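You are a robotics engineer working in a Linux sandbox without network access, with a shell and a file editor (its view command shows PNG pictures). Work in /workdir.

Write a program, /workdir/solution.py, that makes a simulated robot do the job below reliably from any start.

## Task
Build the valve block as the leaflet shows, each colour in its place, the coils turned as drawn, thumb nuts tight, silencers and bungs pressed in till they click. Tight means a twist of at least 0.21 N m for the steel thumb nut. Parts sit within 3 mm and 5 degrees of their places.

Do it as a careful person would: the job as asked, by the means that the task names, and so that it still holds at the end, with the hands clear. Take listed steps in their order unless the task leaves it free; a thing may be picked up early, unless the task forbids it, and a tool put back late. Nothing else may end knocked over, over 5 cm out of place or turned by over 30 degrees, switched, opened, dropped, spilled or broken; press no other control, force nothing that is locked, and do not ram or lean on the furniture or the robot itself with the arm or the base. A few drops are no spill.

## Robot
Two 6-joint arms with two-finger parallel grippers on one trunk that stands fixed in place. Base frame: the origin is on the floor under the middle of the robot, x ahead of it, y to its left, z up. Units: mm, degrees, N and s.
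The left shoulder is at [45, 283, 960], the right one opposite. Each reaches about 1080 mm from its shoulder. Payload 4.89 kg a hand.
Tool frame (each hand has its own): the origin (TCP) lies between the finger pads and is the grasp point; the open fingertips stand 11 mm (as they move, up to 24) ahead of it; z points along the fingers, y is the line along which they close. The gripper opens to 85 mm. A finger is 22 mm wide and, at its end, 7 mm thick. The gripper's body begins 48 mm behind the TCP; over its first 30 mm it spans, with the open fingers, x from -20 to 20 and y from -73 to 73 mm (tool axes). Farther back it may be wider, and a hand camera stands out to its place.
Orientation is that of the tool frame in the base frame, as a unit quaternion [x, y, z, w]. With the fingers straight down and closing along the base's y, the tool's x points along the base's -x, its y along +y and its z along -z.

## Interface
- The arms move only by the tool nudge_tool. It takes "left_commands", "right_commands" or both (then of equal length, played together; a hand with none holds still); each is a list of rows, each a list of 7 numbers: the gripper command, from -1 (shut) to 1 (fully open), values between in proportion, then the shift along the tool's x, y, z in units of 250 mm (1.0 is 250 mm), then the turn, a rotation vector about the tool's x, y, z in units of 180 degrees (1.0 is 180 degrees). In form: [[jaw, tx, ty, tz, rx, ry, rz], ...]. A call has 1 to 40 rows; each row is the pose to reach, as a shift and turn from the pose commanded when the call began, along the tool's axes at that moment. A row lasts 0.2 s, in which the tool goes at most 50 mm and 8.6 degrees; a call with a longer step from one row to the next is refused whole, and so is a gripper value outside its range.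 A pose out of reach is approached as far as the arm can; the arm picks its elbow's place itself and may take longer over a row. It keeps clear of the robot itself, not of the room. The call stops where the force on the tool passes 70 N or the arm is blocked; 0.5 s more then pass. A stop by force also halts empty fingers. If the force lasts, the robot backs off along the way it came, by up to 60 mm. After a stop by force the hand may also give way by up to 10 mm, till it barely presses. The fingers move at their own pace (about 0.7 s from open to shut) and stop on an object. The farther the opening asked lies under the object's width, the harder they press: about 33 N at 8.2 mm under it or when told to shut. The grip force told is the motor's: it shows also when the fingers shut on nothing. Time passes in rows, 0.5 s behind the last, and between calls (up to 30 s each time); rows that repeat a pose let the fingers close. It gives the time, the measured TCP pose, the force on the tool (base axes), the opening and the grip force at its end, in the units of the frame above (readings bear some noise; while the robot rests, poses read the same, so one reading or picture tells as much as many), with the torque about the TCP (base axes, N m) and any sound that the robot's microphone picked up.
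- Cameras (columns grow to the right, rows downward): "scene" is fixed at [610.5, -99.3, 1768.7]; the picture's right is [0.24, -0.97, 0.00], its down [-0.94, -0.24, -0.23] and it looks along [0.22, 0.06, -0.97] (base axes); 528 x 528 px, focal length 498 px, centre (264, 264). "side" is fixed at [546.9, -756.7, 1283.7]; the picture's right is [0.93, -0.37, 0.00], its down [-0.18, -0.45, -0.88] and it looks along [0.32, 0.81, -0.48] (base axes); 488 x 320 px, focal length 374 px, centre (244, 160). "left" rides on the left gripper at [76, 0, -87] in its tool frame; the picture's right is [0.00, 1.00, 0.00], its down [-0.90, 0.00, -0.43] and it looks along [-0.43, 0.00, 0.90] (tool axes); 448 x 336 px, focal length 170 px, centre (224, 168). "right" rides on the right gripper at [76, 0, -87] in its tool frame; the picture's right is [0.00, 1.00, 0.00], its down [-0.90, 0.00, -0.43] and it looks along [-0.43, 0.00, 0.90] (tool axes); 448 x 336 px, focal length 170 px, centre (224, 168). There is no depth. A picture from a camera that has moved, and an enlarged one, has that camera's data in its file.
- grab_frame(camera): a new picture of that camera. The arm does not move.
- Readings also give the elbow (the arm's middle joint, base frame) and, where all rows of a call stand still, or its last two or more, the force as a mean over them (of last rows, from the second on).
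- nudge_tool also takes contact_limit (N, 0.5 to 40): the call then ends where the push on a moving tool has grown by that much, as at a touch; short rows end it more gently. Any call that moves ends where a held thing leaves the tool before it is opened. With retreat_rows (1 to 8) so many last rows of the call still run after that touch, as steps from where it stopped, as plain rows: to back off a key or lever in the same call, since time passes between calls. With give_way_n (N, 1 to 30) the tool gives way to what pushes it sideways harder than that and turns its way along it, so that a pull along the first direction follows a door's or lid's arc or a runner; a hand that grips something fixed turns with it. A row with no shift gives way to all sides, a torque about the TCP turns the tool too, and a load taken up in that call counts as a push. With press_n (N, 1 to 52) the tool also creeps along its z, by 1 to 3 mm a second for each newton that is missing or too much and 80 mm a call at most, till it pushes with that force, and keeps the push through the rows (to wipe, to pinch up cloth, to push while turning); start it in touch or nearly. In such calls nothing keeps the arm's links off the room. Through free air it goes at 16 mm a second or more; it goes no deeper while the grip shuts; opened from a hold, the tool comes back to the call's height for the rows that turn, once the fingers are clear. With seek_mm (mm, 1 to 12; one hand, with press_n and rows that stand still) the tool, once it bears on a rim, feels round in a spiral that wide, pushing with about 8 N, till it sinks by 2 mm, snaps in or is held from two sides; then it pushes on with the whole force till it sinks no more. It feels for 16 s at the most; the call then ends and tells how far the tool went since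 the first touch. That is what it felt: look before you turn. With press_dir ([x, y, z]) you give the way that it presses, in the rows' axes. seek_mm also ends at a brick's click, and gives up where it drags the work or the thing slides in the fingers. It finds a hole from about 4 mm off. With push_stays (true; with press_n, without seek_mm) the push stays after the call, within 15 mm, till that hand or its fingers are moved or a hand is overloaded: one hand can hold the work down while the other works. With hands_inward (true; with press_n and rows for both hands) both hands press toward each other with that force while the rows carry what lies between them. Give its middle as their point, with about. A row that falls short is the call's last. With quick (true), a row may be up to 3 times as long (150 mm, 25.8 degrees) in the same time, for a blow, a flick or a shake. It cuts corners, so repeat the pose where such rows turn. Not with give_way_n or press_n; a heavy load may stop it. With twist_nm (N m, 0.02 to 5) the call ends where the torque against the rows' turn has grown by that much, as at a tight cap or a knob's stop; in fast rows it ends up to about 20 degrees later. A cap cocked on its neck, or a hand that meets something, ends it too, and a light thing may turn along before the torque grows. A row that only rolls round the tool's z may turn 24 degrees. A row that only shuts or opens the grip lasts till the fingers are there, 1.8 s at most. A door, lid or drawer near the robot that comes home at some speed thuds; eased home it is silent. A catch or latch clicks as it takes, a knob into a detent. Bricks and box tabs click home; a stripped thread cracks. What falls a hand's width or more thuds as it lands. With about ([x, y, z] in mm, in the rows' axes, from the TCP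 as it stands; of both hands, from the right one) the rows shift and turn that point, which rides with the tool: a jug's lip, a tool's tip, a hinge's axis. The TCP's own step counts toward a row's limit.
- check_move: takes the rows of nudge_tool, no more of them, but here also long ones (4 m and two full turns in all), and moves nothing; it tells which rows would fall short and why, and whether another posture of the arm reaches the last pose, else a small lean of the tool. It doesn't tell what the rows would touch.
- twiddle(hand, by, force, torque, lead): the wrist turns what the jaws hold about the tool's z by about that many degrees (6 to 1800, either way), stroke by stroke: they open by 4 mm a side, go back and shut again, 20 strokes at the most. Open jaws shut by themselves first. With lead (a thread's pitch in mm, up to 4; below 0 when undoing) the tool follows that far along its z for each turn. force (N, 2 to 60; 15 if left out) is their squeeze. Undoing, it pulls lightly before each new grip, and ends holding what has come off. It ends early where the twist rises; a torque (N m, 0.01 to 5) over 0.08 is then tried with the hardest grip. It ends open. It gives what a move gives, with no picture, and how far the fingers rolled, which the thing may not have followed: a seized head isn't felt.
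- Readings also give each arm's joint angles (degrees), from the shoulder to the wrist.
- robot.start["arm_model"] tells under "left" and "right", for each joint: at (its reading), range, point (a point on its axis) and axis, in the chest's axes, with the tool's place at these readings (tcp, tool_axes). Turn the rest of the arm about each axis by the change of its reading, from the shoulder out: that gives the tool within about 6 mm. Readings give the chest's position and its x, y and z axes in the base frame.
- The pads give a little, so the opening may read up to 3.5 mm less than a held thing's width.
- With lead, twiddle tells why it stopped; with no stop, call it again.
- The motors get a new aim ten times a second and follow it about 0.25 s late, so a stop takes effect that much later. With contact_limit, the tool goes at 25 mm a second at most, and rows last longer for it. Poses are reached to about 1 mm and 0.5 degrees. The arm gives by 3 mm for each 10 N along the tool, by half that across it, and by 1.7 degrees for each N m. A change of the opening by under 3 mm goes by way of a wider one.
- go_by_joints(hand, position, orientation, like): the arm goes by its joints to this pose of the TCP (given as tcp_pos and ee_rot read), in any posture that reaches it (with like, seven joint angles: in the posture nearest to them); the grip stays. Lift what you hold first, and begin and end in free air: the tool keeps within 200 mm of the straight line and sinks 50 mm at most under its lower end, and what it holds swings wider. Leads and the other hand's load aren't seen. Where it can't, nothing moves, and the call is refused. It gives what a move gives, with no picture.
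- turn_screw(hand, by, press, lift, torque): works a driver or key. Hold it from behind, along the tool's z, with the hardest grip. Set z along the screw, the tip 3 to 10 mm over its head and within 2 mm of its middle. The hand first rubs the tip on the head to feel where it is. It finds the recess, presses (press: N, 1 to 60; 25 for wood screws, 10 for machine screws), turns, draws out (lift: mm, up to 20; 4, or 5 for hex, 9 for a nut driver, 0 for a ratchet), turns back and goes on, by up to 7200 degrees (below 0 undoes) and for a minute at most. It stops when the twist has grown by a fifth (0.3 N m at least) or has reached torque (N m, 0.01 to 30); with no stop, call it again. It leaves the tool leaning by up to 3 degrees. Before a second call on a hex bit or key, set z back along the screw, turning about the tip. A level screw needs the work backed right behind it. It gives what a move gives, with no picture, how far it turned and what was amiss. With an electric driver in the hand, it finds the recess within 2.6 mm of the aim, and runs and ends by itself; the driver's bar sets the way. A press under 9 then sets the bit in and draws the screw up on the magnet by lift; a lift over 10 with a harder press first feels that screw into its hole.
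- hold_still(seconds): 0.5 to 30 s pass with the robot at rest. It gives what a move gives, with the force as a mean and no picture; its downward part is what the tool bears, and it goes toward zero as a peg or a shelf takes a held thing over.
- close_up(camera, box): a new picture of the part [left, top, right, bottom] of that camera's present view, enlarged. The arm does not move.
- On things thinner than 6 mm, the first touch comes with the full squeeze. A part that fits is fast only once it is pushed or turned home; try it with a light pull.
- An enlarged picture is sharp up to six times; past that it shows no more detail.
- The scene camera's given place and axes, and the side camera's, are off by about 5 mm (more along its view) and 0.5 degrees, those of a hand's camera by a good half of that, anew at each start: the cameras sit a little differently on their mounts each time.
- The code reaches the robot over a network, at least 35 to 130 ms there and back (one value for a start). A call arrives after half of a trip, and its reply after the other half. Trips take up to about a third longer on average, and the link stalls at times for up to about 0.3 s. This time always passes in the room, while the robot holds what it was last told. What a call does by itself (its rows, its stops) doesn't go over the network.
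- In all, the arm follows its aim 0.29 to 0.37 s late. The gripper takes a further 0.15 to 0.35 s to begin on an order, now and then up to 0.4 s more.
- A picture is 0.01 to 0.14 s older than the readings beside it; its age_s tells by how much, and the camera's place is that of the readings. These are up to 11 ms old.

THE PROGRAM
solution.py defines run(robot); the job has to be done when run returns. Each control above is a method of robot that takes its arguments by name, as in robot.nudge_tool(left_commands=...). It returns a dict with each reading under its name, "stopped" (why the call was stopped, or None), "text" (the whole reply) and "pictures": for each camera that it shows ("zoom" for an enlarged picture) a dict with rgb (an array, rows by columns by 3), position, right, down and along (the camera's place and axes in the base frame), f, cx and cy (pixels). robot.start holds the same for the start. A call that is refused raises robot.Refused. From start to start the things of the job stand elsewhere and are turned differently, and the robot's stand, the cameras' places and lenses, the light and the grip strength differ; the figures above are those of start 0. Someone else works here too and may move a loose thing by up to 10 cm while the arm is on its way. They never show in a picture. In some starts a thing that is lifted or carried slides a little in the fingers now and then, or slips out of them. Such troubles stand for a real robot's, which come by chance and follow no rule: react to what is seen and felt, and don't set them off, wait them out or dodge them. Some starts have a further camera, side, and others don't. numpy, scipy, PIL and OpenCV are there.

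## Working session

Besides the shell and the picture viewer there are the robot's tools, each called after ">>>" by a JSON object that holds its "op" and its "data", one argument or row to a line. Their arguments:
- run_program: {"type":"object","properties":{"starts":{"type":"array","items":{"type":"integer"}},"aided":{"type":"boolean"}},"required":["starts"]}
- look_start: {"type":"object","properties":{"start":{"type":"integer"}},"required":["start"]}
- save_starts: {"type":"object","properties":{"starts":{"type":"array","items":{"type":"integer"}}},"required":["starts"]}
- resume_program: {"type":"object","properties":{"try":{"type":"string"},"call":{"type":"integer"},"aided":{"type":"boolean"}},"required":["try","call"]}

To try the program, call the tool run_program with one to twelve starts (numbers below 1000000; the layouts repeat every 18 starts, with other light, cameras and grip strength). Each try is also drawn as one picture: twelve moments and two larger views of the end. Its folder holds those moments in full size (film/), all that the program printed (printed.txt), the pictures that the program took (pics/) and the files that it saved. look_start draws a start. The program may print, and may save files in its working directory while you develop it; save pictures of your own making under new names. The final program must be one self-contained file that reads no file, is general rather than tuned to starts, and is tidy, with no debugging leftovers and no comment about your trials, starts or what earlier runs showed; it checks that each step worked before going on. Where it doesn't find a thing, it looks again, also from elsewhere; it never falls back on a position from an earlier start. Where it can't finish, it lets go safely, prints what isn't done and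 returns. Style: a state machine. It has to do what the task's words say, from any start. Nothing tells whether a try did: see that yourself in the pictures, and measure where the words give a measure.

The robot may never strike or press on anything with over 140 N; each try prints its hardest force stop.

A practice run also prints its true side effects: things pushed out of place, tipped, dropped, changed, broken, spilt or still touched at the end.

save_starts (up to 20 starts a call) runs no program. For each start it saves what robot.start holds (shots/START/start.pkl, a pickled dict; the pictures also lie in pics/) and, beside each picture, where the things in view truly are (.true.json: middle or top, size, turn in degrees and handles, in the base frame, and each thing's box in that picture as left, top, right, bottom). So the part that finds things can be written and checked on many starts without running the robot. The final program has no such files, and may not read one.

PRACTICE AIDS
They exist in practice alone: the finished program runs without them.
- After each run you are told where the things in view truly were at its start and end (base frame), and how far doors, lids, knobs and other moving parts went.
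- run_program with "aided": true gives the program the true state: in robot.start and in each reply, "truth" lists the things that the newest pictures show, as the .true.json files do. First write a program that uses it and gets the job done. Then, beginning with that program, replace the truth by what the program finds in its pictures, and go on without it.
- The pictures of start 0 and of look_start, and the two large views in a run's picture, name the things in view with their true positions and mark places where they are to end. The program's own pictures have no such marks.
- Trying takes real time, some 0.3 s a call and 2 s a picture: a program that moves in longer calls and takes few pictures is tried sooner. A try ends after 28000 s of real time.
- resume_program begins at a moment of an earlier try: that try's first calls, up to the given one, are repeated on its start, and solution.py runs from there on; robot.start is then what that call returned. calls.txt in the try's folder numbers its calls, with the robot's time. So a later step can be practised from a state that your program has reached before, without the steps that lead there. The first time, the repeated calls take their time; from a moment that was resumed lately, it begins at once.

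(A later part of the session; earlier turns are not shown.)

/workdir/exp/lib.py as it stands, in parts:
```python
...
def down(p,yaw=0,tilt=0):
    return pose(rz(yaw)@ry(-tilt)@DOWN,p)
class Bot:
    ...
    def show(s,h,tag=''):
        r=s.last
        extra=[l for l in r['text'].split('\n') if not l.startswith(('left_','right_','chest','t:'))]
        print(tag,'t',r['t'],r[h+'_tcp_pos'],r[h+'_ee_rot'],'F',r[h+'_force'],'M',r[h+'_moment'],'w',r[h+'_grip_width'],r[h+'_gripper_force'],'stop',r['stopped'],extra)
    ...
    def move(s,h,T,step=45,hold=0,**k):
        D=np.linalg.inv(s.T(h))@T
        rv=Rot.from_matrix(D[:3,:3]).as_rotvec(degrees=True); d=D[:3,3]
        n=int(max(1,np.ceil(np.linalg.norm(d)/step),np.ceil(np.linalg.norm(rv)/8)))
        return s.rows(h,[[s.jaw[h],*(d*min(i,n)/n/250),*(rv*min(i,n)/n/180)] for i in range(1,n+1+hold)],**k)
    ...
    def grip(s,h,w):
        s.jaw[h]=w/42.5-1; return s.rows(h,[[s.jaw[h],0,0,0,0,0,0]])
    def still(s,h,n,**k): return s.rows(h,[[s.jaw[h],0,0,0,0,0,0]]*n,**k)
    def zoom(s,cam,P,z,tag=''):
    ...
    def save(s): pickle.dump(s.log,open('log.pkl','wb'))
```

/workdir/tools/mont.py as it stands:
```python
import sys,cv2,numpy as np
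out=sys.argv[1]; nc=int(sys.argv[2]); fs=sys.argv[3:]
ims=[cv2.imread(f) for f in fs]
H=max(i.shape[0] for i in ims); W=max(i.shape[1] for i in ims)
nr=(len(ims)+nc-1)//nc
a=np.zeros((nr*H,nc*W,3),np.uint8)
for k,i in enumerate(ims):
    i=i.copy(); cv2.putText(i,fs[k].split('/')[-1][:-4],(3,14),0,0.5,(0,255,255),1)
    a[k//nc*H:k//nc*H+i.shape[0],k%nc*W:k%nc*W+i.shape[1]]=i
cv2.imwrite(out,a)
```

```bash
cd /workdir; head -44 runs/005_start0/printed.txt | cut -c1-110; python3 tools/mont.py /tmp/a.png 4 $(ls runs/005_start0/pics/*zoom*.png | head -16);python3 tools/mont.py /tmp/b.png 4 $(ls runs/005_start0/pics/*zoom*.png | tail -n +17)
```

```text
  [5 rows 1.6s] t 1.8 [498.8, -350.6, 1049.1] [0.0, 1.0, 0.002, 0.001] F [-0.1, -0.7, 0.3] M [0.08, 0.03, -0.0
  [9 rows 2.2s] t 4.3 [788.4, 0.0, 919.7] [0.0, 1.0, 0.001, -0.001] F [0.3, 0.1, 0.4] M [0.0, 0.0, -0.01] w 85
want [790, 0, 920] [0. 1. 0. 0.]
 t 5.4 [788.5, 0.3, 919.6] [0.0, 1.0, 0.0, 0.0] F [-0.4, -0.6, -0.1] M [0.01, -0.01, 0.0] w 85.2 0.1 stop None
 t 6.5 [788.5, 0.3, 919.6] [0.0, 1.0, 0.0, 0.0] F [0.1, 0.0, 1.0] M [0.03, 0.0, 0.0] w 85.2 0.1 stop None []
 t 7.6 [788.5, 0.3, 919.6] [0.0, 1.0, 0.0, 0.0] F [0.7, -0.1, 0.2] M [0.01, 0.02, 0.0] w 85.2 0.2 stop None []
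  zoom 0 left  0.8s
[ 76.5   0.7 -87.2] [0.0017 1.     0.0015] [-4.300e-01 -6.000e-04  9.028e-01]
  zoom 1 left  0.7s
[ 76.5   0.7 -87.2] [0.0017 1.     0.0015] [-4.301e-01 -6.000e-04  9.028e-01]
  zoom 2 left  0.6s
[ 76.6   0.7 -87.2] [0.0017 1.     0.0015] [-4.301e-01 -6.000e-04  9.028e-01]
  [1 rows 0.9s] t 8.8 [791.7, -0.1, 919.3] [0.0, 1.0, 0.0, 0.0] F [-0.1, -0.1, -0.7] M [-0.01, -0.03, 0.03] w 
want [790.5, 0, 920] [0. 1. 0. 0.]
 t 9.9 [791.7, -0.2, 919.5] [0.0, 1.0, 0.0, 0.0] F [0.5, 0.3, 0.3] M [-0.02, 0.01, 0.04] w 85.2 0.0 stop None 
 t 11.0 [791.7, -0.2, 919.4] [0.0, 1.0, 0.0, 0.0] F [0.1, 0.7, 0.7] M [-0.01, 0.01, 0.0] w 85.2 0.1 stop None 
 t 12.1 [791.7, -0.2, 919.5] [0.0, 1.0, 0.0, 0.0] F [-0.1, 0.4, -0.6] M [0.01, 0.01, 0.02] w 85.2 0.0 stop Non
  [9 rows 2.1s] t 14.7 [801.2, 40.4, 901.0] [0.572, 0.82, -0.002, 0.0] F [0.1, -0.6, -0.2] M [-0.01, 0.01, 0.0
want [800, 40, 900] [0.5736 0.8192 0.     0.    ]
 t 15.7 [801.2, 40.3, 901.0] [0.572, 0.82, -0.002, -0.001] F [0.0, 0.9, 0.2] M [-0.01, 0.02, 0.03] w 85.2 0.0 
 t 16.8 [801.3, 40.4, 901.0] [0.572, 0.82, -0.002, 0.0] F [0.7, -0.4, -0.3] M [-0.06, 0.0, 0.01] w 85.2 0.0 st
 t 17.9 [801.3, 40.3, 901.0] [0.572, 0.82, -0.002, 0.0] F [0.1, 0.0, 0.4] M [-0.02, 0.02, -0.01] w 85.2 0.0 st
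  zoom 3 left  0.8s
[ 7.705e+01  1.000e-02 -8.728e+01] [2.e-03 1.e+00 8.e-04] [-4.297e-01  2.000e-04  9.030e-01]
  zoom 4 left  0.7s
[ 7.705e+01  1.000e-02 -8.728e+01] [2.e-03 1.e+00 8.e-04] [-4.297e-01  2.000e-04  9.030e-01]
  [18 rows 4.0s] t 22.5 [798.7, -20.0, 899.7] [-0.572, 0.82, 0.001, 0.0] F [0.3, -0.7, 0.3] M [0.0, 0.04, -0.0
want [800, -20, 900] [-0.5736  0.8192  0.      0.    ]
 t 23.6 [798.8, -19.9, 899.7] [-0.572, 0.82, 0.001, 0.0] F [0.3, -0.4, 0.3] M [-0.01, -0.01, 0.0] w 85.2 0.0 s
 t 24.6 [798.8, -19.9, 899.7] [-0.572, 0.82, 0.001, 0.0] F [0.0, 0.5, -0.1] M [0.0, -0.01, 0.01] w 85.2 0.1 st
 t 25.7 [798.8, -19.9, 899.7] [-0.572, 0.82, 0.001, 0.0] F [0.2, -0.5, 0.2] M [0.02, -0.02, -0.02] w 85.2 0.0 
  zoom 5 left  0.8s
[ 75.81   0.55 -87.49] [ 1.1e-03  1.0e+00 -3.0e-04] [-4.298e-01  8.000e-04  9.029e-01]
  [10 rows 2.4s] t 28.6 [698.6, 0.9, 849.3] [-0.001, 0.976, 0.001, 0.218] F [-0.1, -0.4, 0.6] M [0.0, 0.01, -0
want [700, 0, 850] [0.     0.9763 0.     0.2164]
 t 29.7 [698.9, 0.7, 848.9] [-0.002, 0.976, 0.001, 0.217] F [0.5, 1.1, -0.5] M [-0.02, 0.0, -0.01] w 85.2 0.0 
 t 30.8 [698.9, 0.7, 849.0] [-0.002, 0.976, 0.001, 0.217] F [-0.6, -0.4, -0.7] M [0.0, 0.02, -0.02] w 85.2 0.1
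 t 31.8 [698.9, 0.7, 849.0] [-0.002, 0.976, 0.001, 0.217] F [-0.2, -0.3, 0.2] M [-0.01, -0.02, -0.01] w 85.2 0
  zoom 6 left  0.8s
[ 76.36   0.61 -87.17] [1.1e-03 1.0e+00 1.0e-04] [-4.311e-01  5.000e-04  9.023e-01]
  zoom 7 left  0.7s
[ 76.36   0.61 -87.17] [1.1e-03 1.0e+00 1.0e-04] [-4.312e-01  4.000e-04  9.023e-01]
  [9 rows 2.4s] t 34.6 [762.0, 170.1, 861.3] [0.565, 0.806, -0.1, 0.145] F [0.3, 0.9, -0.8] M [-0.02, -0.01, 0
want [760, 170, 860] [ 0.5649  0.8067 -0.0996  0.1422]
```

View /tmp/a.png

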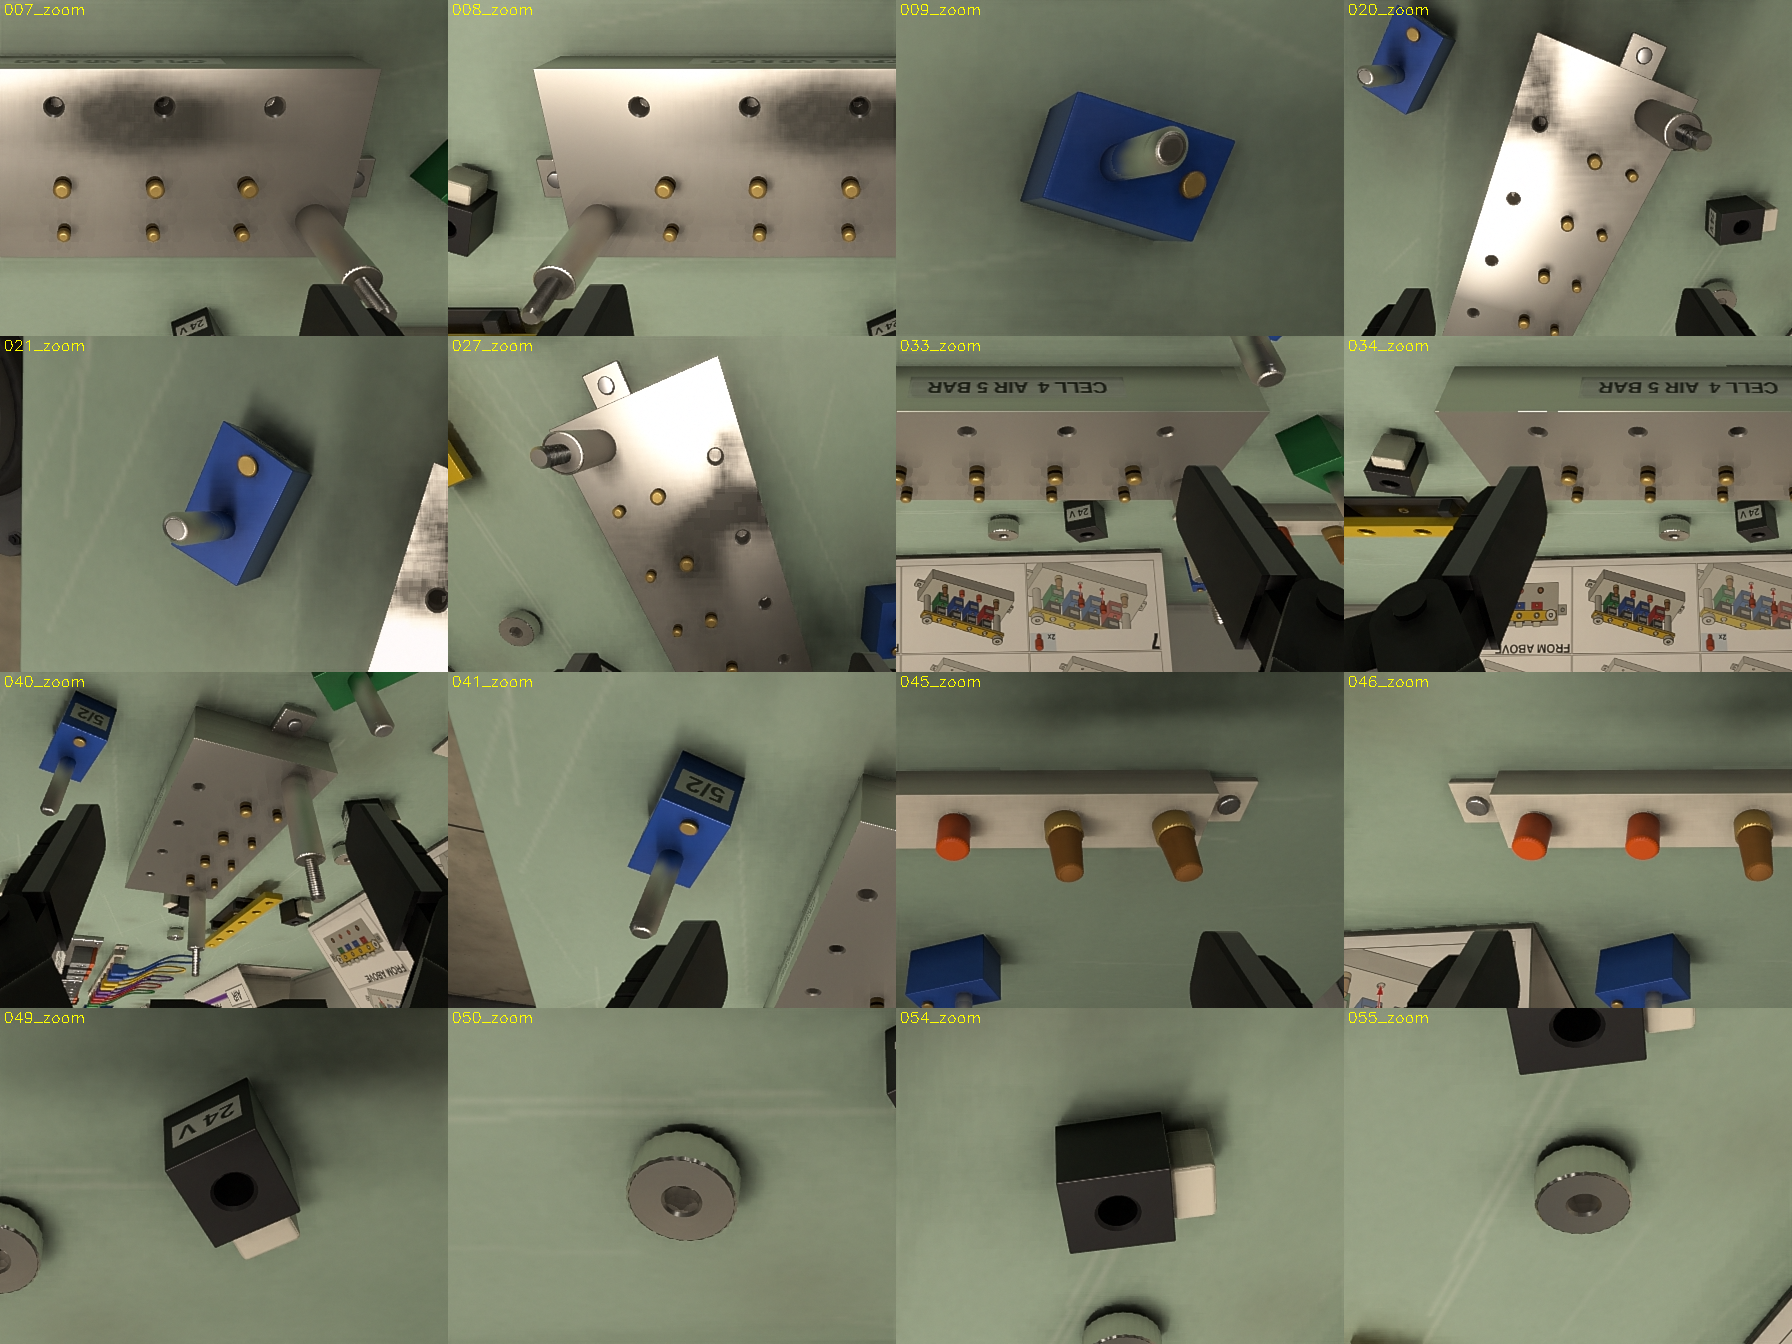

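View /tmp/b.png

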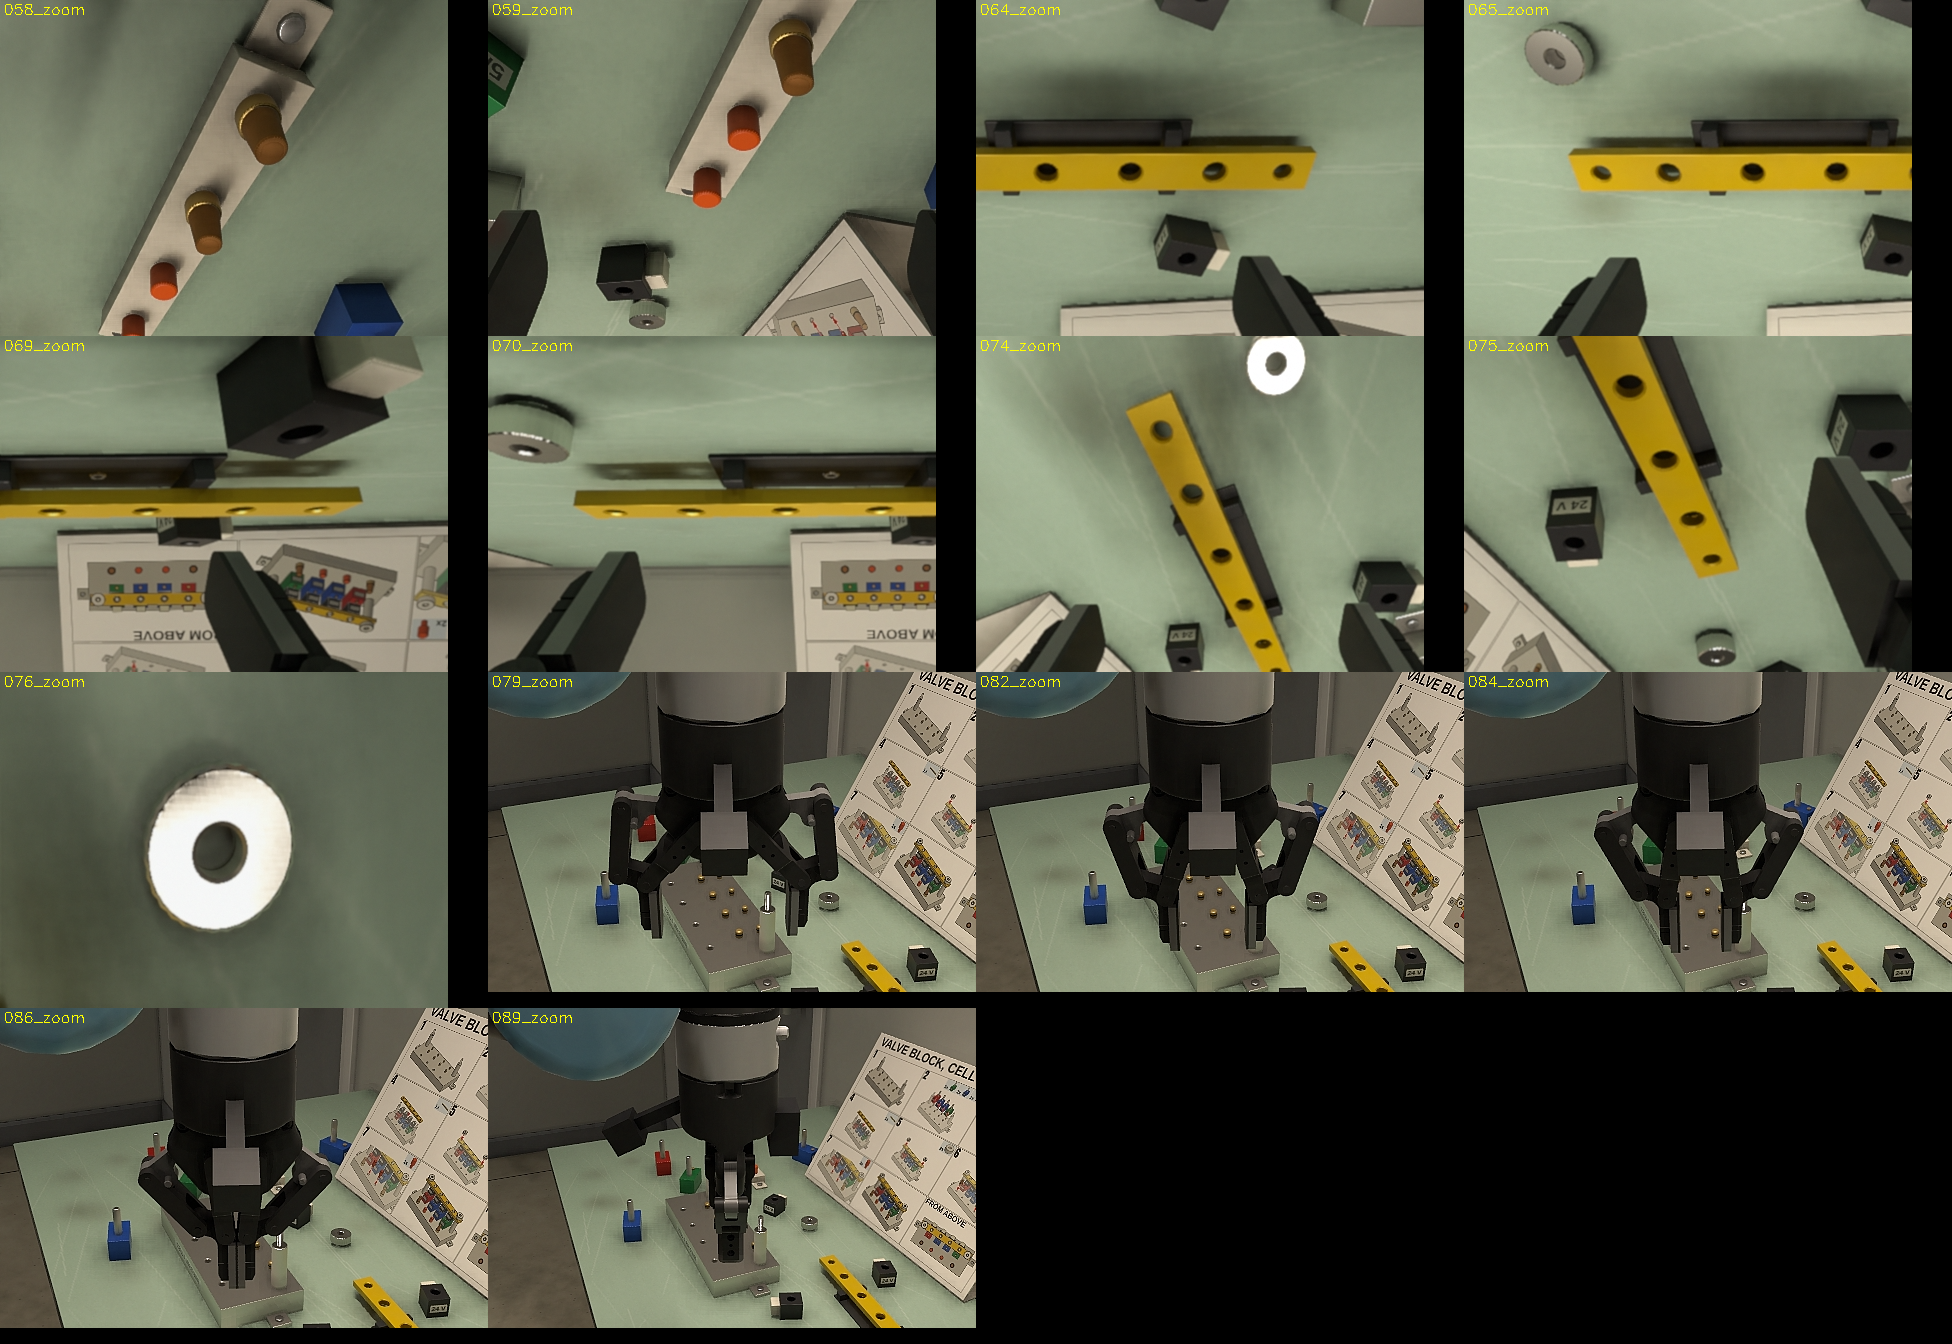

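```bash
cd /workdir; mkdir -p src; cat > src/a_geometry.py <<'E'
import itertools
from dataclasses import dataclass, field

import cv2
import numpy as np
from scipy import ndimage
from scipy.spatial.transform import Rotation

# ----------------------------------------------------------------------------
# Poses (4 x 4 matrices; mm and degrees)
# ----------------------------------------------------------------------------


def shift(x=0.0, y=0.0, z=0.0):
    pose = np.eye(4)
    pose[:3, 3] = x, y, z
    return pose


def turn(x=0.0, y=0.0, z=0.0):
    pose = np.eye(4)
    pose[:3, :3] = cv2.Rodrigues(np.radians(np.array([x, y, z], float)))[0]
    return pose


def twist(six):
    return shift(*six[:3]) @ turn(*six[3:])


def inverse(pose):
    result = np.eye(4)
    result[:3, :3] = pose[:3, :3].T
    result[:3, 3] = -pose[:3, :3].T @ pose[:3, 3]
    return result


def apply(pose, points):
    return np.asarray(points, float) @ pose[:3, :3].T + pose[:3, 3]


def rotation_vector(pose):
    return Rotation.from_matrix(pose[:3, :3]).as_rotvec(degrees=True)


def yaw_of(pose):
    return float(np.degrees(np.arctan2(pose[1, 0], pose[0, 0])))


def tilt_of(pose):
    return float(np.degrees(np.arccos(np.clip(pose[2, 2], -1, 1))))


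def wrap(angle, period=360.0):
    return (angle + period / 2) % period - period / 2


def unit(vectors):
    return vectors / np.maximum(np.linalg.norm(vectors, axis=-1, keepdims=True), 1e-12)


def apart(a, b):
    """Level distance between two poses."""
    return float(np.linalg.norm(a[:2, 3] - b[:2, 3]))


# ----------------------------------------------------------------------------
# Shapes: every thing is a list of convex solids
# ----------------------------------------------------------------------------


class Solid:
    """The convex hull of two matching, counter-clockwise polygons.

    `rims` weighs the lower rim, the sides and the upper rim as edges to look for.
    """

    def __init__(self, lower, upper, colour=None, rims=(1.0, 1.0, 1.0)):
        lower, upper = np.asarray(lower, float), np.asarray(upper, float)
        count = len(lower)
        this = np.arange(count)
        after, before = np.roll(this, -1), np.roll(this, 1)
        self.colour = colour
        self.corners = np.vstack([lower, upper])
        self.centre = self.corners.mean(0)
        self.radius = np.linalg.norm(self.corners - self.centre, axis=1).max()
        cap = unit(np.cross(lower[1] - lower[0], lower[2] - lower[1]))
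        self.normals = np.vstack([unit(np.cross(lower[after] - lower, upper - lower)), -cap, cap])
        self.offsets = np.sum(self.normals * np.vstack([lower, lower[0], upper[0]]), axis=1)
        self.edge_from = np.vstack([lower, lower, upper])
        self.edge_to = np.vstack([lower[after], upper, upper[after]])
        self.edge_faces = np.column_stack([
            np.tile(this, 3), np.concatenate([np.full(count, count), before, np.full(count, count + 1)])])
        self.edge_sharp = np.sum(np.prod(self.normals[self.edge_faces], axis=1), axis=1) < 0.8
        self.edge_weight = np.repeat(rims, count)

    def distance(self, points):
        """A lower bound of each point's distance; negative inside."""
        return (points @ self.normals.T - self.offsets).max(axis=-1)

    def hit(self, eye, rays):
        """The multiple of each ray at which it enters the solid; inf if it misses."""
        slope = rays @ self.normals.T
        slope[np.abs(slope) < 1e-9] = 1e-9
        reach = (self.offsets - self.normals @ eye) / slope
        enter = np.where(slope < 0, reach, 0.0).max(axis=1)
        leave = np.where(slope > 0, reach, np.inf).min(axis=1)
        return np.where(enter < leave, enter, np.inf)

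    def outline(self, eye, spacing):
        """Points, tangents and weights of the edges that face the eye."""
        facing = (self.normals @ eye > self.offsets)[self.edge_faces].sum(axis=1)
        shown = np.flatnonzero(((facing == 1) | (facing == 2) & self.edge_sharp) & (self.edge_weight > 0))
        spans = self.edge_to[shown] - self.edge_from[shown]
        counts = np.maximum(1, np.linalg.norm(spans, axis=1) // spacing).astype(int)
        edge = np.repeat(np.arange(len(shown)), counts)
        share = (np.arange(len(edge)) - (np.cumsum(counts) - counts)[edge] + 0.5) / counts[edge]
        points = self.edge_from[shown][edge] + spans[edge] * share[:, None]
        return points, unit(spans)[edge], self.edge_weight[shown][edge]


def box(xs, ys, zs, colour=None, rims=(1.0, 1.0, 1.0)):
    ring = [(xs[0], ys[0]), (xs[1], ys[0]), (xs[1], ys[1]), (xs[0], ys[1])]
    return Solid(*([(x, y, z) for x, y in ring] for z in zs), colour, rims)


def rod(x, y, zs, radius, colour=None, rims=(1.0, 1.0, 1.0), top_radius=None, sides=20):
    angles = np.arange(sides) * 2 * np.pi / sides
    ring = np.column_stack([np.cos(angles), np.sin(angles), np.zeros(sides)]) / np.cos(np.pi / sides)
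    return Solid(ring * radius + (x, y, zs[0]), ring * (top_radius or radius) + (x, y, zs[1]), colour, rims)


def hole(x, y, z, radius, colour=None, facing=1):
    """A bore's mouth, drawn as a thin disc on a face that looks up (1) or down (-1)."""
    return rod(x, y, sorted((z, z + 0.02 * facing)), radius, colour, (facing < 0, 0, facing > 0))


def cast(shape, eye, rays):
    """For each ray: where it first meets the shape, and which solid that is (-1: none)."""
    depth, index = np.full(len(rays), np.inf), np.full(len(rays), -1)
    heading = unit(rays)
    for number, solid in enumerate(shape):
        toward = solid.centre - eye
        near = np.flatnonzero(toward @ toward - (heading @ toward) ** 2 < solid.radius ** 2)
        if len(near):
            reach = solid.hit(eye, rays[near])
            first = reach < depth[near]
            depth[near[first]], index[near[first]] = reach[first], number
    return depth, index


def corners_of(shape):
    return np.vstack([solid.corners for solid in shape])


E
cat > /tmp/m.py <<'E'
import pickle,numpy as np,json
L=pickle.load(open('runs/005_start0/log.pkl','rb'))
def tri(obs,L=L):
    A=np.zeros((3,3));b=np.zeros(3)
    for o in obs:
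        if len(o)==2: u,v=o; i=int(v//336*4+u//448); u%=448; v%=336
        else: _,u,v=o; i=16+int(v//336*4+u//488); u%=488; v%=336
        c={k:np.array(x) for k,x in L[i].items() if k in('position','right','down','along','f','cx','cy')}; d=c['along']+c['right']*(u-c['cx'])/c['f']+c['down']*(v-c['cy'])/c['f']; d/=np.linalg.norm(d)
        M=np.eye(3)-np.outer(d,d); A+=M;b+=M@c['position']
    return np.linalg.solve(A,b).round(1)
print('port',tri([(275,106),(1540,123),(1165,432),(198,787)]))
print('port4',tri([(639,106),(715,456),(1538,432),(150,874)]))
print('front',tri([(249,190),(1595,162),(1134,481),(246,812)]))
print('back',tri([(243,235),(1633,177),(1124,496),(278,818)]))
print('tip',tri([(1703,142),(318,897)]), tri([(532,316),(542,457)]))
print('shoulder',tri([(1683,131),(312,859),(362,281)]), tri([(553,281),(565,452)]))
print('corner',tri([(380,69),(1538,33),(1271,411),(194,738)]))
print('corner low',tri([(367,57),(1251,367),(197,707)]))
print('corner',tri([(1697,99),(338,773)]))
print('corner',tri([(534,69),(717,357),(1435,411),(125,888)]))
print('tab',tri([(1635,32),(284,702)]),tri([(1666,46),(317,711)]))
print('stem',tri([(1170,146),(176,528),(642,932)]))
print('button',tri([(1194,185),(247,466),(688,829)]))
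print('v',tri([(1234,141),(223,422),(659,795)]),tri([(1192,241),(293,469),(730,824)]),tri([(1043,199),(236,585),(690,888)]),tri([(1080,92),(172,545),(628,866)]))
print('sil top',tri([(1187,868),(0,271,149)]),'bung top',tri([(1529,849),(0,707,198)]))
print('rack',tri([(1222,795),(0,240,57)]),tri([(1509,847),(0,666,190)]),tri([(1211,771),(0,233,43)]))
print('coil hole',tri([(234,1190),(1118,1211)]),tri([(166,1169),(1057,1180)]),tri([(253,1127),(1070,1253)]))
print(tri([(253,1127),(1057,1180)]),tri([(166,1169),(1070,1253)]),tri([(215,1247),(1175,1240)]),tri([(299,1210),(1169,1168)]),'plug',tri([(246,1259),(1215,1214)]),tri([(298,1237),(1215,1164)]))
print('nut',tri([(681,1200),(1583,1205)]))
E
python3 /tmp/m.py
```

```text
port [782.   81.8 774.2]
port4 [779.9 -74.  774.6]
front [822.   73.1 781.6]
back [848.4  73.  780.2]
tip [844.8 107.4 850.2] [ 838.3 -101.8  851.2]
shoulder [842.4 110.  830.3] [ 836.9 -102.1  831.1]
corner [764.1 127.3 773.9]
corner low [763.  131.1 747.7]
corner [867.7 125.6 772.5]
corner [ 762.5 -119.6  774.5]
tab [821.3 147.7 742.4] [844.7 148.2 742.3]
stem [695.3  78.5 812.4]
button [701.4 101.7 777.8]
v [689.3 112.4 773.8] [716.4 106.3 774.1] [704.8  58.3 775.3] [678.2  64.9 775.2]
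sil top [954.4 323.3 787.3] bung top [955.8 184.6 774.6]
rack [938.  339.3 762.3] [937.5 185.7 782.7] [937.9 339.2 747.4]
coil hole [941.3  64.5 770.5] [935.4  50.  754.2] [921.   64.6 787. ]
[922.6  68.  769.6] [934.5  46.3 771. ] [960.2  60.6 770.9] [947.5  82.5 771. ] plug [967.9  70.2 767.2] [960.5  84.5 766.1]
nut [974.3  -5.1 759.5]
```

```bash
cd /workdir; cat > tools/measure.py <<'E'
import pickle,sys
exec(open('src/a_geometry.py').read())
L=pickle.load(open('runs/005_start0/log.pkl','rb'))
L4=pickle.load(open('runs/004_start0/log.pkl','rb'))
def campose(c):
    T=np.eye(4); R=np.array([c['right'],c['down'],c['along']]).T; u,_,v=np.linalg.svd(R); T[:3,:3]=u@v; T[:3,3]=c['position']; return T
MOUNT=np.eye(4); MOUNT[:3,:3]=np.array([[0,1,0],[-.90283,0,-.43],[-.43,0,.90283]]).T; MOUNT[:3,3]=76.3,0,-87.3
USE_TCP=len(sys.argv)>1
def cam(c):
    if not USE_TCP: return campose(c)
    T=np.eye(4); s=c['state']; h=c['cam']; T[:3,:3]=Rotation.from_quat(s[h+'_ee_rot']).as_matrix(); T[:3,3]=s[h+'_tcp_pos']; return T@MOUNT
G=dict(pl=121,pf=-76,pb=26,ph=30,porty=-58,port1=75,port2=25,portr=4.5,fy=-17,by=9,s1=69,s2=23,sr=4,br=3.3,sh=38,post=105,postr=9,posth=86,studr=3.8,studh=107,
 vw=14,vf=-31,vb=19,vh=30,vsr=4.5,vsh=68,vby=-24,vbr=3.5,vbh=32,
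 cw=13,cf=-15,cb=15,ch=26,cr=6,pw=8,pe=27,p0=5,p1=22,nr=14,nh=12,nhr=5,
 bl=121,bw=12,be=105,b1=69,b2=23,ber=5.5,bhr=6.5,
 rl=85,rw=14,rh=18,gr=7,gh=32,scr=8,sch=24,s0=7,s1r=5.5,sth=45)
for h in('left','right'):
    for i in range(6): G[h+str(i)]=0
for n,(x,y,a) in dict(P=(839,0,-90),V=(693.5,77,166),C=(940,60,-61),N=(973,-9,0),B=(943,-240,-90),R=(953,250,-90)).items():
    G[n+'x']=x;G[n+'y']=y;G[n+'a']=a
G['Z']=740
def shapes(g):
    g=type('g',(),g)
    P=[box((-g.pl,g.pl),(g.pf,g.pb),(0,g.ph),rims=(.5,.5,1))]
    for s in(-1,1):
        for x in(g.s1,g.s2): P+=[rod(s*x,g.fy,(g.ph,g.sh),g.sr,rims=(0,1,.3)),rod(s*x,g.by,(g.ph,g.sh),g.br,rims=(0,1,.3))]
        for x in(g.port1,g.port2): P+=[hole(s*x,g.porty,g.ph,g.portr)]
        P+=[rod(s*g.post,0,(g.ph,g.posth),g.postr,rims=(0,1,1)),rod(s*g.post,0,(g.posth,g.studh),g.studr,rims=(0,1,1))]
    V=[box((-g.vw,g.vw),(g.vf,g.vb),(0,g.vh)),rod(0,0,(g.vh,g.vsh),g.vsr,rims=(0,1,1)),rod(0,g.vby,(g.vh,g.vbh),g.vbr)]
    C=[box((-g.cw,g.cw),(g.cf,g.cb),(0,g.ch)),box((-g.pw,g.pw),(g.cb,g.pe),(g.p0,g.p1)),hole(0,0,g.ch,g.cr)]
    N=[rod(0,0,(0,g.nh),g.nr,rims=(0,1,1)),hole(0,0,g.nh,g.nhr)]
    B=[box((-g.bl,g.bl),(-g.bw,g.bw),(14,22))]+[hole(s*x,0,22,r) for s in(-1,1) for x,r in((g.be,g.ber),(g.b1,g.bhr),(g.b2,g.bhr))]
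    R=[box((-g.rl,g.rl),(-g.rw,g.rw),(0,g.rh))]+[rod(x,0,(g.rh,g.gh),g.gr) for x in(23,69)]+[q for x in(-69,-23) for q in(rod(x,0,(g.rh,g.sch),g.scr),rod(x,0,(g.sch,g.sth),g.s0,top_radius=g.s1r))]
    return dict(P=P,V=V,C=C,N=N,B=B,R=R)
S=[(L[i],'P') for i in(0,1,3,5,6,7,8)]+[(L4[4],'P')]+[(L[i],'V') for i in(2,3,4,8,9)]+[(L[i],'C') for i in(12,14,3)]+[(L[i],'N') for i in(13,15,5)]+[(L[i],'R') for i in(10,11,16,17)]+[(L[i],'B') for i in(18,19,20,21,22,23)]
def rel(g,c,n): return inverse(cam(c)@twist([g[c['cam']+str(i)] for i in range(6)]))@shift(g[n+'x'],g[n+'y'],g['Z'])@turn(0,0,g[n+'a'])
def proj(c,q): return q[:,:2]/q[:,2:]*c['f']+[c['cx']-.5,c['cy']-.5]
FING=[box((-12,12),(s*49-9,s*49+9),(-30,11)) for s in(-1,1)]+[box((-20,20),(-73,73),(-80,-20))]
keys=list(G); G0=dict(G)
for it,win in enumerate((7,6,5,4,3,2.5,2,2,1.5,1.5,1.5,1,1,1,1,1)):
    sh=shapes(G); M=[]
    for c,n in S:
        T=rel(G,c,n); eye=inverse(T)[:3,3]; img=cv2.GaussianBlur(np.sqrt(c['rgb'].astype(np.float32))*16,(0,0),.8)
        for si,so in enumerate(sh[n]):
            p,t,w=so.outline(eye,2.0)
            if not len(p): continue
            ok=cast(sh[n],eye,p-eye)[0]>.997
            q=apply(T,p); ok&=cast(FING,MOUNT[:3,3],q@MOUNT[:3,:3].T)[0]>1
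            u=proj(c,q); d=unit(proj(c,apply(T,p+t*.1))-u); nn=np.c_[-d[:,1],d[:,0]]
            ok&=(u>3).all(1)&(u<[445,333]).all(1)
            p,u,nn,w=p[ok],u[ok],nn[ok],w[ok]
            if not len(p): continue
            k=int(max(2,win*c['f']/q[:,2].mean())); o=np.arange(-k-2,k+3)
            xy=(u[:,None]+nn[:,None]*o[None,:,None]).astype(np.float32)
            pr=cv2.remap(img,xy[...,0],xy[...,1],cv2.INTER_LINEAR,borderMode=cv2.BORDER_REPLICATE)
            gr=np.linalg.norm(pr[:,2:]-pr[:,:-2],axis=2); mid=gr[:,1:-1]; pk=(mid>=gr[:,2:])&(mid>gr[:,:-2])
            sc=np.where(pk,mid*np.exp(-(o[2:-2]/k)**2),0); j=sc.argmax(1); r=np.arange(len(j))
            a,b,cc=gr[r,j],gr[r,j+1],gr[r,j+2]; off=o[2:-2][j]+.5*(a-cc)/np.minimum(a-2*b+cc,-1e-6)
            ok=(sc.max(1)>0)&(b>6)
            A=np.c_[p,np.ones(len(p))]@np.linalg.pinv(np.c_[so.corners,np.ones(len(so.corners))])
            M.append((c,n,si,A[ok],(u+nn*off[:,None])[ok],nn[ok],(w*np.minimum(1,b/25))[ok]))
    def res(g,sh):
        Ts={(id(c),n):rel(g,c,n) for c,n in S}
        return np.concatenate([((proj(c,apply(Ts[id(c),n],A@sh[n][si].corners))-u)*nn).sum(1) for c,n,si,A,u,nn,w in M])
    r0=res(G,sh); W=np.concatenate([m[-1] for m in M])/(1+(r0/(win*.7))**2)
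    ks=[k for k in keys if it>4 or k[0].isupper() or k[:-1] in('left','right')]
    J=np.array([(res({**G,k:G[k]+.01},sh if k[0].isupper() or k[:-1] in('left','right') else shapes({**G,k:G[k]+.01}))-r0)/.01 for k in ks]).T
    pri=np.array([1/.3**2 if k[:-1] in('left','right') and k[-1]>'2' else 1/4**2 for k in ks])*(win**2)
    dx=np.linalg.solve(J.T@(J*W[:,None])+np.diag(pri),-J.T@(W*r0)-pri*np.array([G[k]-G0[k] for k in ks]))
    for k,d in zip(ks,dx): G[k]+=d
    print(win,len(r0),np.median(np.abs(r0)).round(2),end='; ')
print(); print({k:round(float(v),2) for k,v in G.items()})
ims={}
for c,n in S:
    im=ims.setdefault(id(c),cv2.resize(c['rgb'][:,:,::-1],None,fx=1,fy=1))
    T=rel(G,c,n); eye=inverse(T)[:3,3]
    for so in sh[n]:
        p,t,w=so.outline(eye,2.0)
        if len(p):
          for u in proj(c,apply(T,p[cast(sh[n],eye,p-eye)[0]>.997])): cv2.circle(im,tuple(np.round(u).astype(int)),0,(255,0,255),-1)
ims=list(ims.values())
ims=[ims[i] for i in(0,2,3,4,6,8,10,11,13,15,17,19)]
cv2.imwrite('/tmp/a.png',np.vstack([np.hstack(ims[i:i+4]) for i in range(0,12,4)]))
E
time python3 tools/measure.py 1; python3 tools/measure.py
```

```text
7 9432 4.1; 6 9578 2.38; 5 9602 1.56; 4 9606 1.09; 3 9598 0.92; 2.5 9432 0.86; 2 9507 0.54; 2 9525 0.36; 1.5 9452 0.32; 1.5 9456 0.31; 1.5 9454 0.31; 1 9417 0.3; 1 9408 0.29; 1 9404 0.28; 1 9410 0.28; 1 9404 0.28; 
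{'pl': 123.86, 'pf': -78.1, 'pb': 23.94, 'ph': 29.24, 'porty': -59.91, 'port1': 77.97, 'port2': 25.98, 'portr': 4.77, 'fy': -19.97, 'by': 6.12, 's1': 69.07, 's2': 23.01, 'sr': 4.42, 'br': 3.4, 'sh': 37.67, 'post': 106.04, 'postr': 8.83, 'posth': 86.05, 'studr': 3.86, 'studh': 106.72, 'vw': 13.87, 'vf': -31.77, 'vb': 17.77, 'vh': 29.88, 'vsr': 4.97, 'vsh': 66.26, 'vby': -24.05, 'vbr': 3.23, 'vbh': 32.69, 'cw': 12.87, 'cf': -14.41, 'cb': 15.32, 'ch': 25.56, 'cr': 5.32, 'pw': 8.74, 'pe': 26.76, 'p0': 4.56, 'p1': 21.2, 'nr': 13.92, 'nh': 9.13, 'nhr': 4.97, 'bl': 119.58, 'bw': 11.77, 'be': 105.07, 'b1': 68.34, 'b2': 22.79, 'ber': 4.72, 'bhr': 5.86, 'rl': 84.85, 'rw': 15.94, 'rh': 15.58, 'gr': 6.62, 'gh': 31.07, 'scr': 7.68, 'sch': 24.94, 's0': 6.82, 's1r': 5.35, 'sth': 43.99, 'left0': -4.48, 'left1': -2.91, 'left2': 4.62, 'left3': 0.11, 'left4': 0.04, 'left5': -0.05, 'right0': 0.96, 'right1': -1.74, 'right2': 2.29, 'right3': -0.03, 'right4': -0.07, 'right5': 0.24, 'Px': 840.06, 'Py': -0.05, 'Pa': -89.9, 'Vx': 692.64, 'Vy': 75.55, 'Va': 165.87, 'Cx': 939.55, 'Cy': 59.8, 'Ca': -60.76, 'Nx': 968.31, 'Ny': -8.93, 'Na': 1.69, 'Bx': 942.93, 'By': -240.53, 'Ba': -89.96, 'Rx': 952.88, 'Ry': 249.76, 'Ra': -89.91, 'Z': 739.22}
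7 9363 3.99; 6 9543 2.49; 5 9548 1.69; 4 9621 1.15; 3 9522 0.93; 2.5 9391 0.86; 2 9336 0.52; 2 9522 0.39; 1.5 9481 0.33; 1.5 9468 0.32; 1.5 9469 0.31; 1 9438 0.3; 1 9430 0.29; 1 9424 0.28; 1 9424 0.28; 1 9425 0.28; 
{'pl': 124.09, 'pf': -78.31, 'pb': 23.88, 'ph': 29.24, 'porty': -60.09, 'port1': 78.13, 'port2': 26.01, 'portr': 4.81, 'fy': -20.09, 'by': 6.02, 's1': 69.15, 's2': 23.04, 'sr': 4.42, 'br': 3.41, 'sh': 37.67, 'post': 106.22, 'postr': 8.86, 'posth': 85.67, 'studr': 3.86, 'studh': 106.54, 'vw': 13.89, 'vf': -31.83, 'vb': 17.93, 'vh': 29.61, 'vsr': 4.98, 'vsh': 65.94, 'vby': -24.06, 'vbr': 3.25, 'vbh': 32.43, 'cw': 12.9, 'cf': -14.51, 'cb': 15.27, 'ch': 25.52, 'cr': 5.3, 'pw': 8.76, 'pe': 26.68, 'p0': 4.88, 'p1': 21.34, 'nr': 13.96, 'nh': 9.62, 'nhr': 5.07, 'bl': 120.1, 'bw': 11.8, 'be': 105.46, 'b1': 68.56, 'b2': 22.85, 'ber': 4.71, 'bhr': 5.86, 'rl': 84.82, 'rw': 15.93, 'rh': 15.79, 'gr': 6.64, 'gh': 31.34, 'scr': 7.66, 'sch': 25.31, 's0': 6.84, 's1r': 5.38, 'sth': 44.3, 'left0': -4.77, 'left1': -2.36, 'left2': 3.3, 'left3': 0.13, 'left4': 0.07, 'left5': 0.1, 'right0': 0.39, 'right1': 0.23, 'right2': 0.28, 'right3': 0.27, 'right4': 0.05, 'right5': 0.24, 'Px': 839.91, 'Py': 0.46, 'Pa': -89.95, 'Vx': 692.21, 'Vy': 76.39, 'Va': 165.84, 'Cx': 939.34, 'Cy': 60.57, 'Ca': -60.77, 'Nx': 967.73, 'Ny': -8.17, 'Na': 2.05, 'Bx': 943.34, 'By': -239.48, 'Ba': -89.8, 'Rx': 952.74, 'Ry': 250.59, 'Ra': -89.96, 'Z': 740.35}
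real	0m9.232s
user	0m10.897s
sys	0m0.108s
```

View /tmp/a.png

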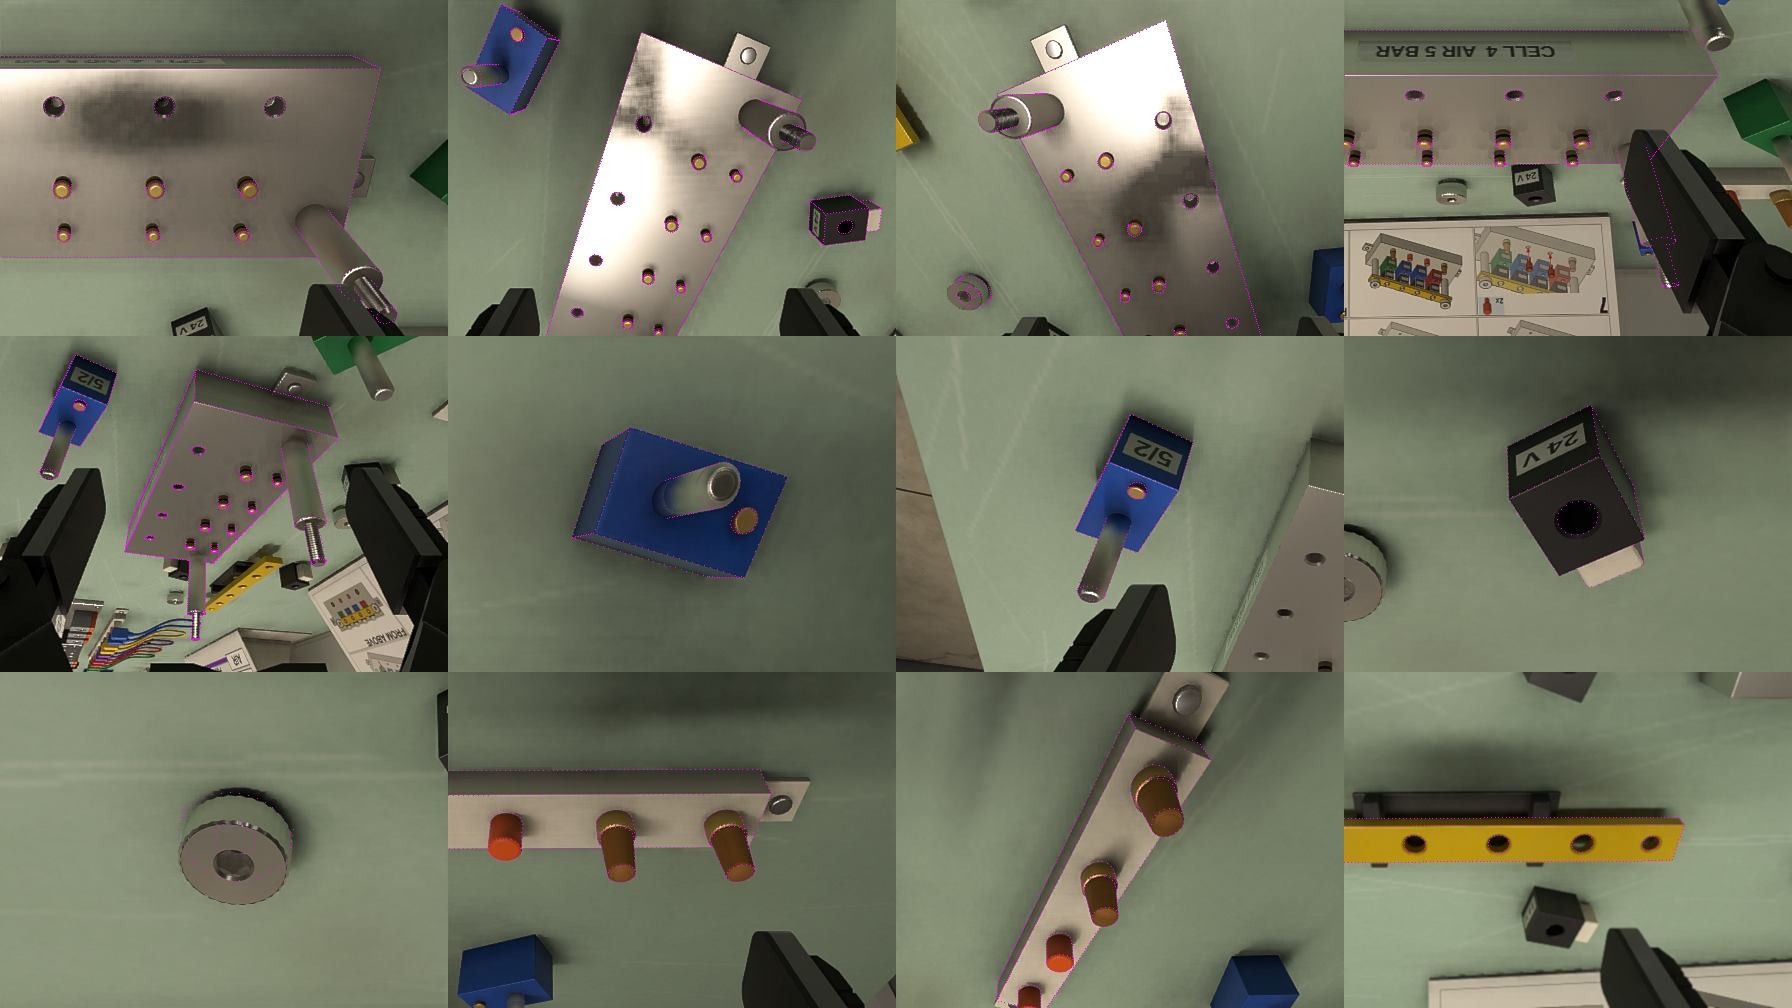

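```bash
cd /workdir; cat > exp/e2.py <<'E'
def run(robot):
    b=Bot(robot); h='left'
    def truth(n):
        r=robot.grab_frame(camera=h)
        print([(t['centre'],t['yaw'],t['tilt']) for t in r['truth'] if n in t['name']])
    def fine(T,n=2):
        for i in range(n): b.move(h,T)
    b.jaw[h]=66/42.5-1
    b.move(h,down([803,288,860],-11))
    for d in ([0,0,0],[0,0,0],[.5,0,0],[.5,0,0],[.5,0,0],[-.5,0,0],[-.5,0,0],[-.5,0,0],[0,.5,0],[0,.5,0],[0,-.5,0],[0,-.5,0],[0,0,1],[0,0,1],[0,0,-1],[0,0,-1],[0,0,-10],[0,0,-10],[0,0,10]):
        p=b.T(h)[:3,3]; 
        b.last=robot.nudge_tool(left_commands=[[b.jaw[h],*(b.T(h)[:3,:3].T@d/250),0,0,0]]*2); print('D',d,(b.T(h)[:3,3]-p).round(1))
    b.move(h,down([803,288,860],-101))
    fine(down([803,288,773],-101))
    b.grip(h,0); truth('red')
    b.shift(h,[0,0,110]); b.zoom(h,b.T(h)[:3,3]+[0,0,-5],2.5); truth('red')
    b.move(h,down([780,69,890],-90)); 
    fine(down([833,69,816],-90),3); b.zoom(h,b.T(h)[:3,3]+[0,0,-15],2.5); truth('red')
    b.shift(h,[0,0,-16],step=2,contact_limit=5);truth('red')
    b.still(h,5,press_n=10); b.still(h,5,press_n=20); b.still(h,5,press_n=30);  b.still(h,5,press_n=40); b.zoom(h,b.T(h)[:3,3]+[0,0,-15],2.5); truth('red')
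    b.shift(h,[0,0,2],hold=3);b.shift(h,[0,0,-2],hold=3)
    b.grip(h,62); b.shift(h,[0,0,90]); truth('red')
    b.move(h,down([900,63,880],-61+90,15)); b.grip(h,60)
    fine(down([940,60,768],-61,25))
    b.grip(h,0); truth('coil');b.zoom(h,b.T(h)[:3,3]+[0,0,-15],2.5)
    b.shift(h,[0,0,110]); b.zoom(h,b.T(h)[:3,3]+[0,0,-15],2.5); truth('coil')
    b.save()
E
cat exp/lib.py exp/e2.py | sed "s/'chest','t:'/'chest','t:','left joints','right joints'/" > solution.py; sed -i "s/'chest','t:'/'chest','t:','left joints','right joints'/" exp/lib.py
```

```text
(no output)
```

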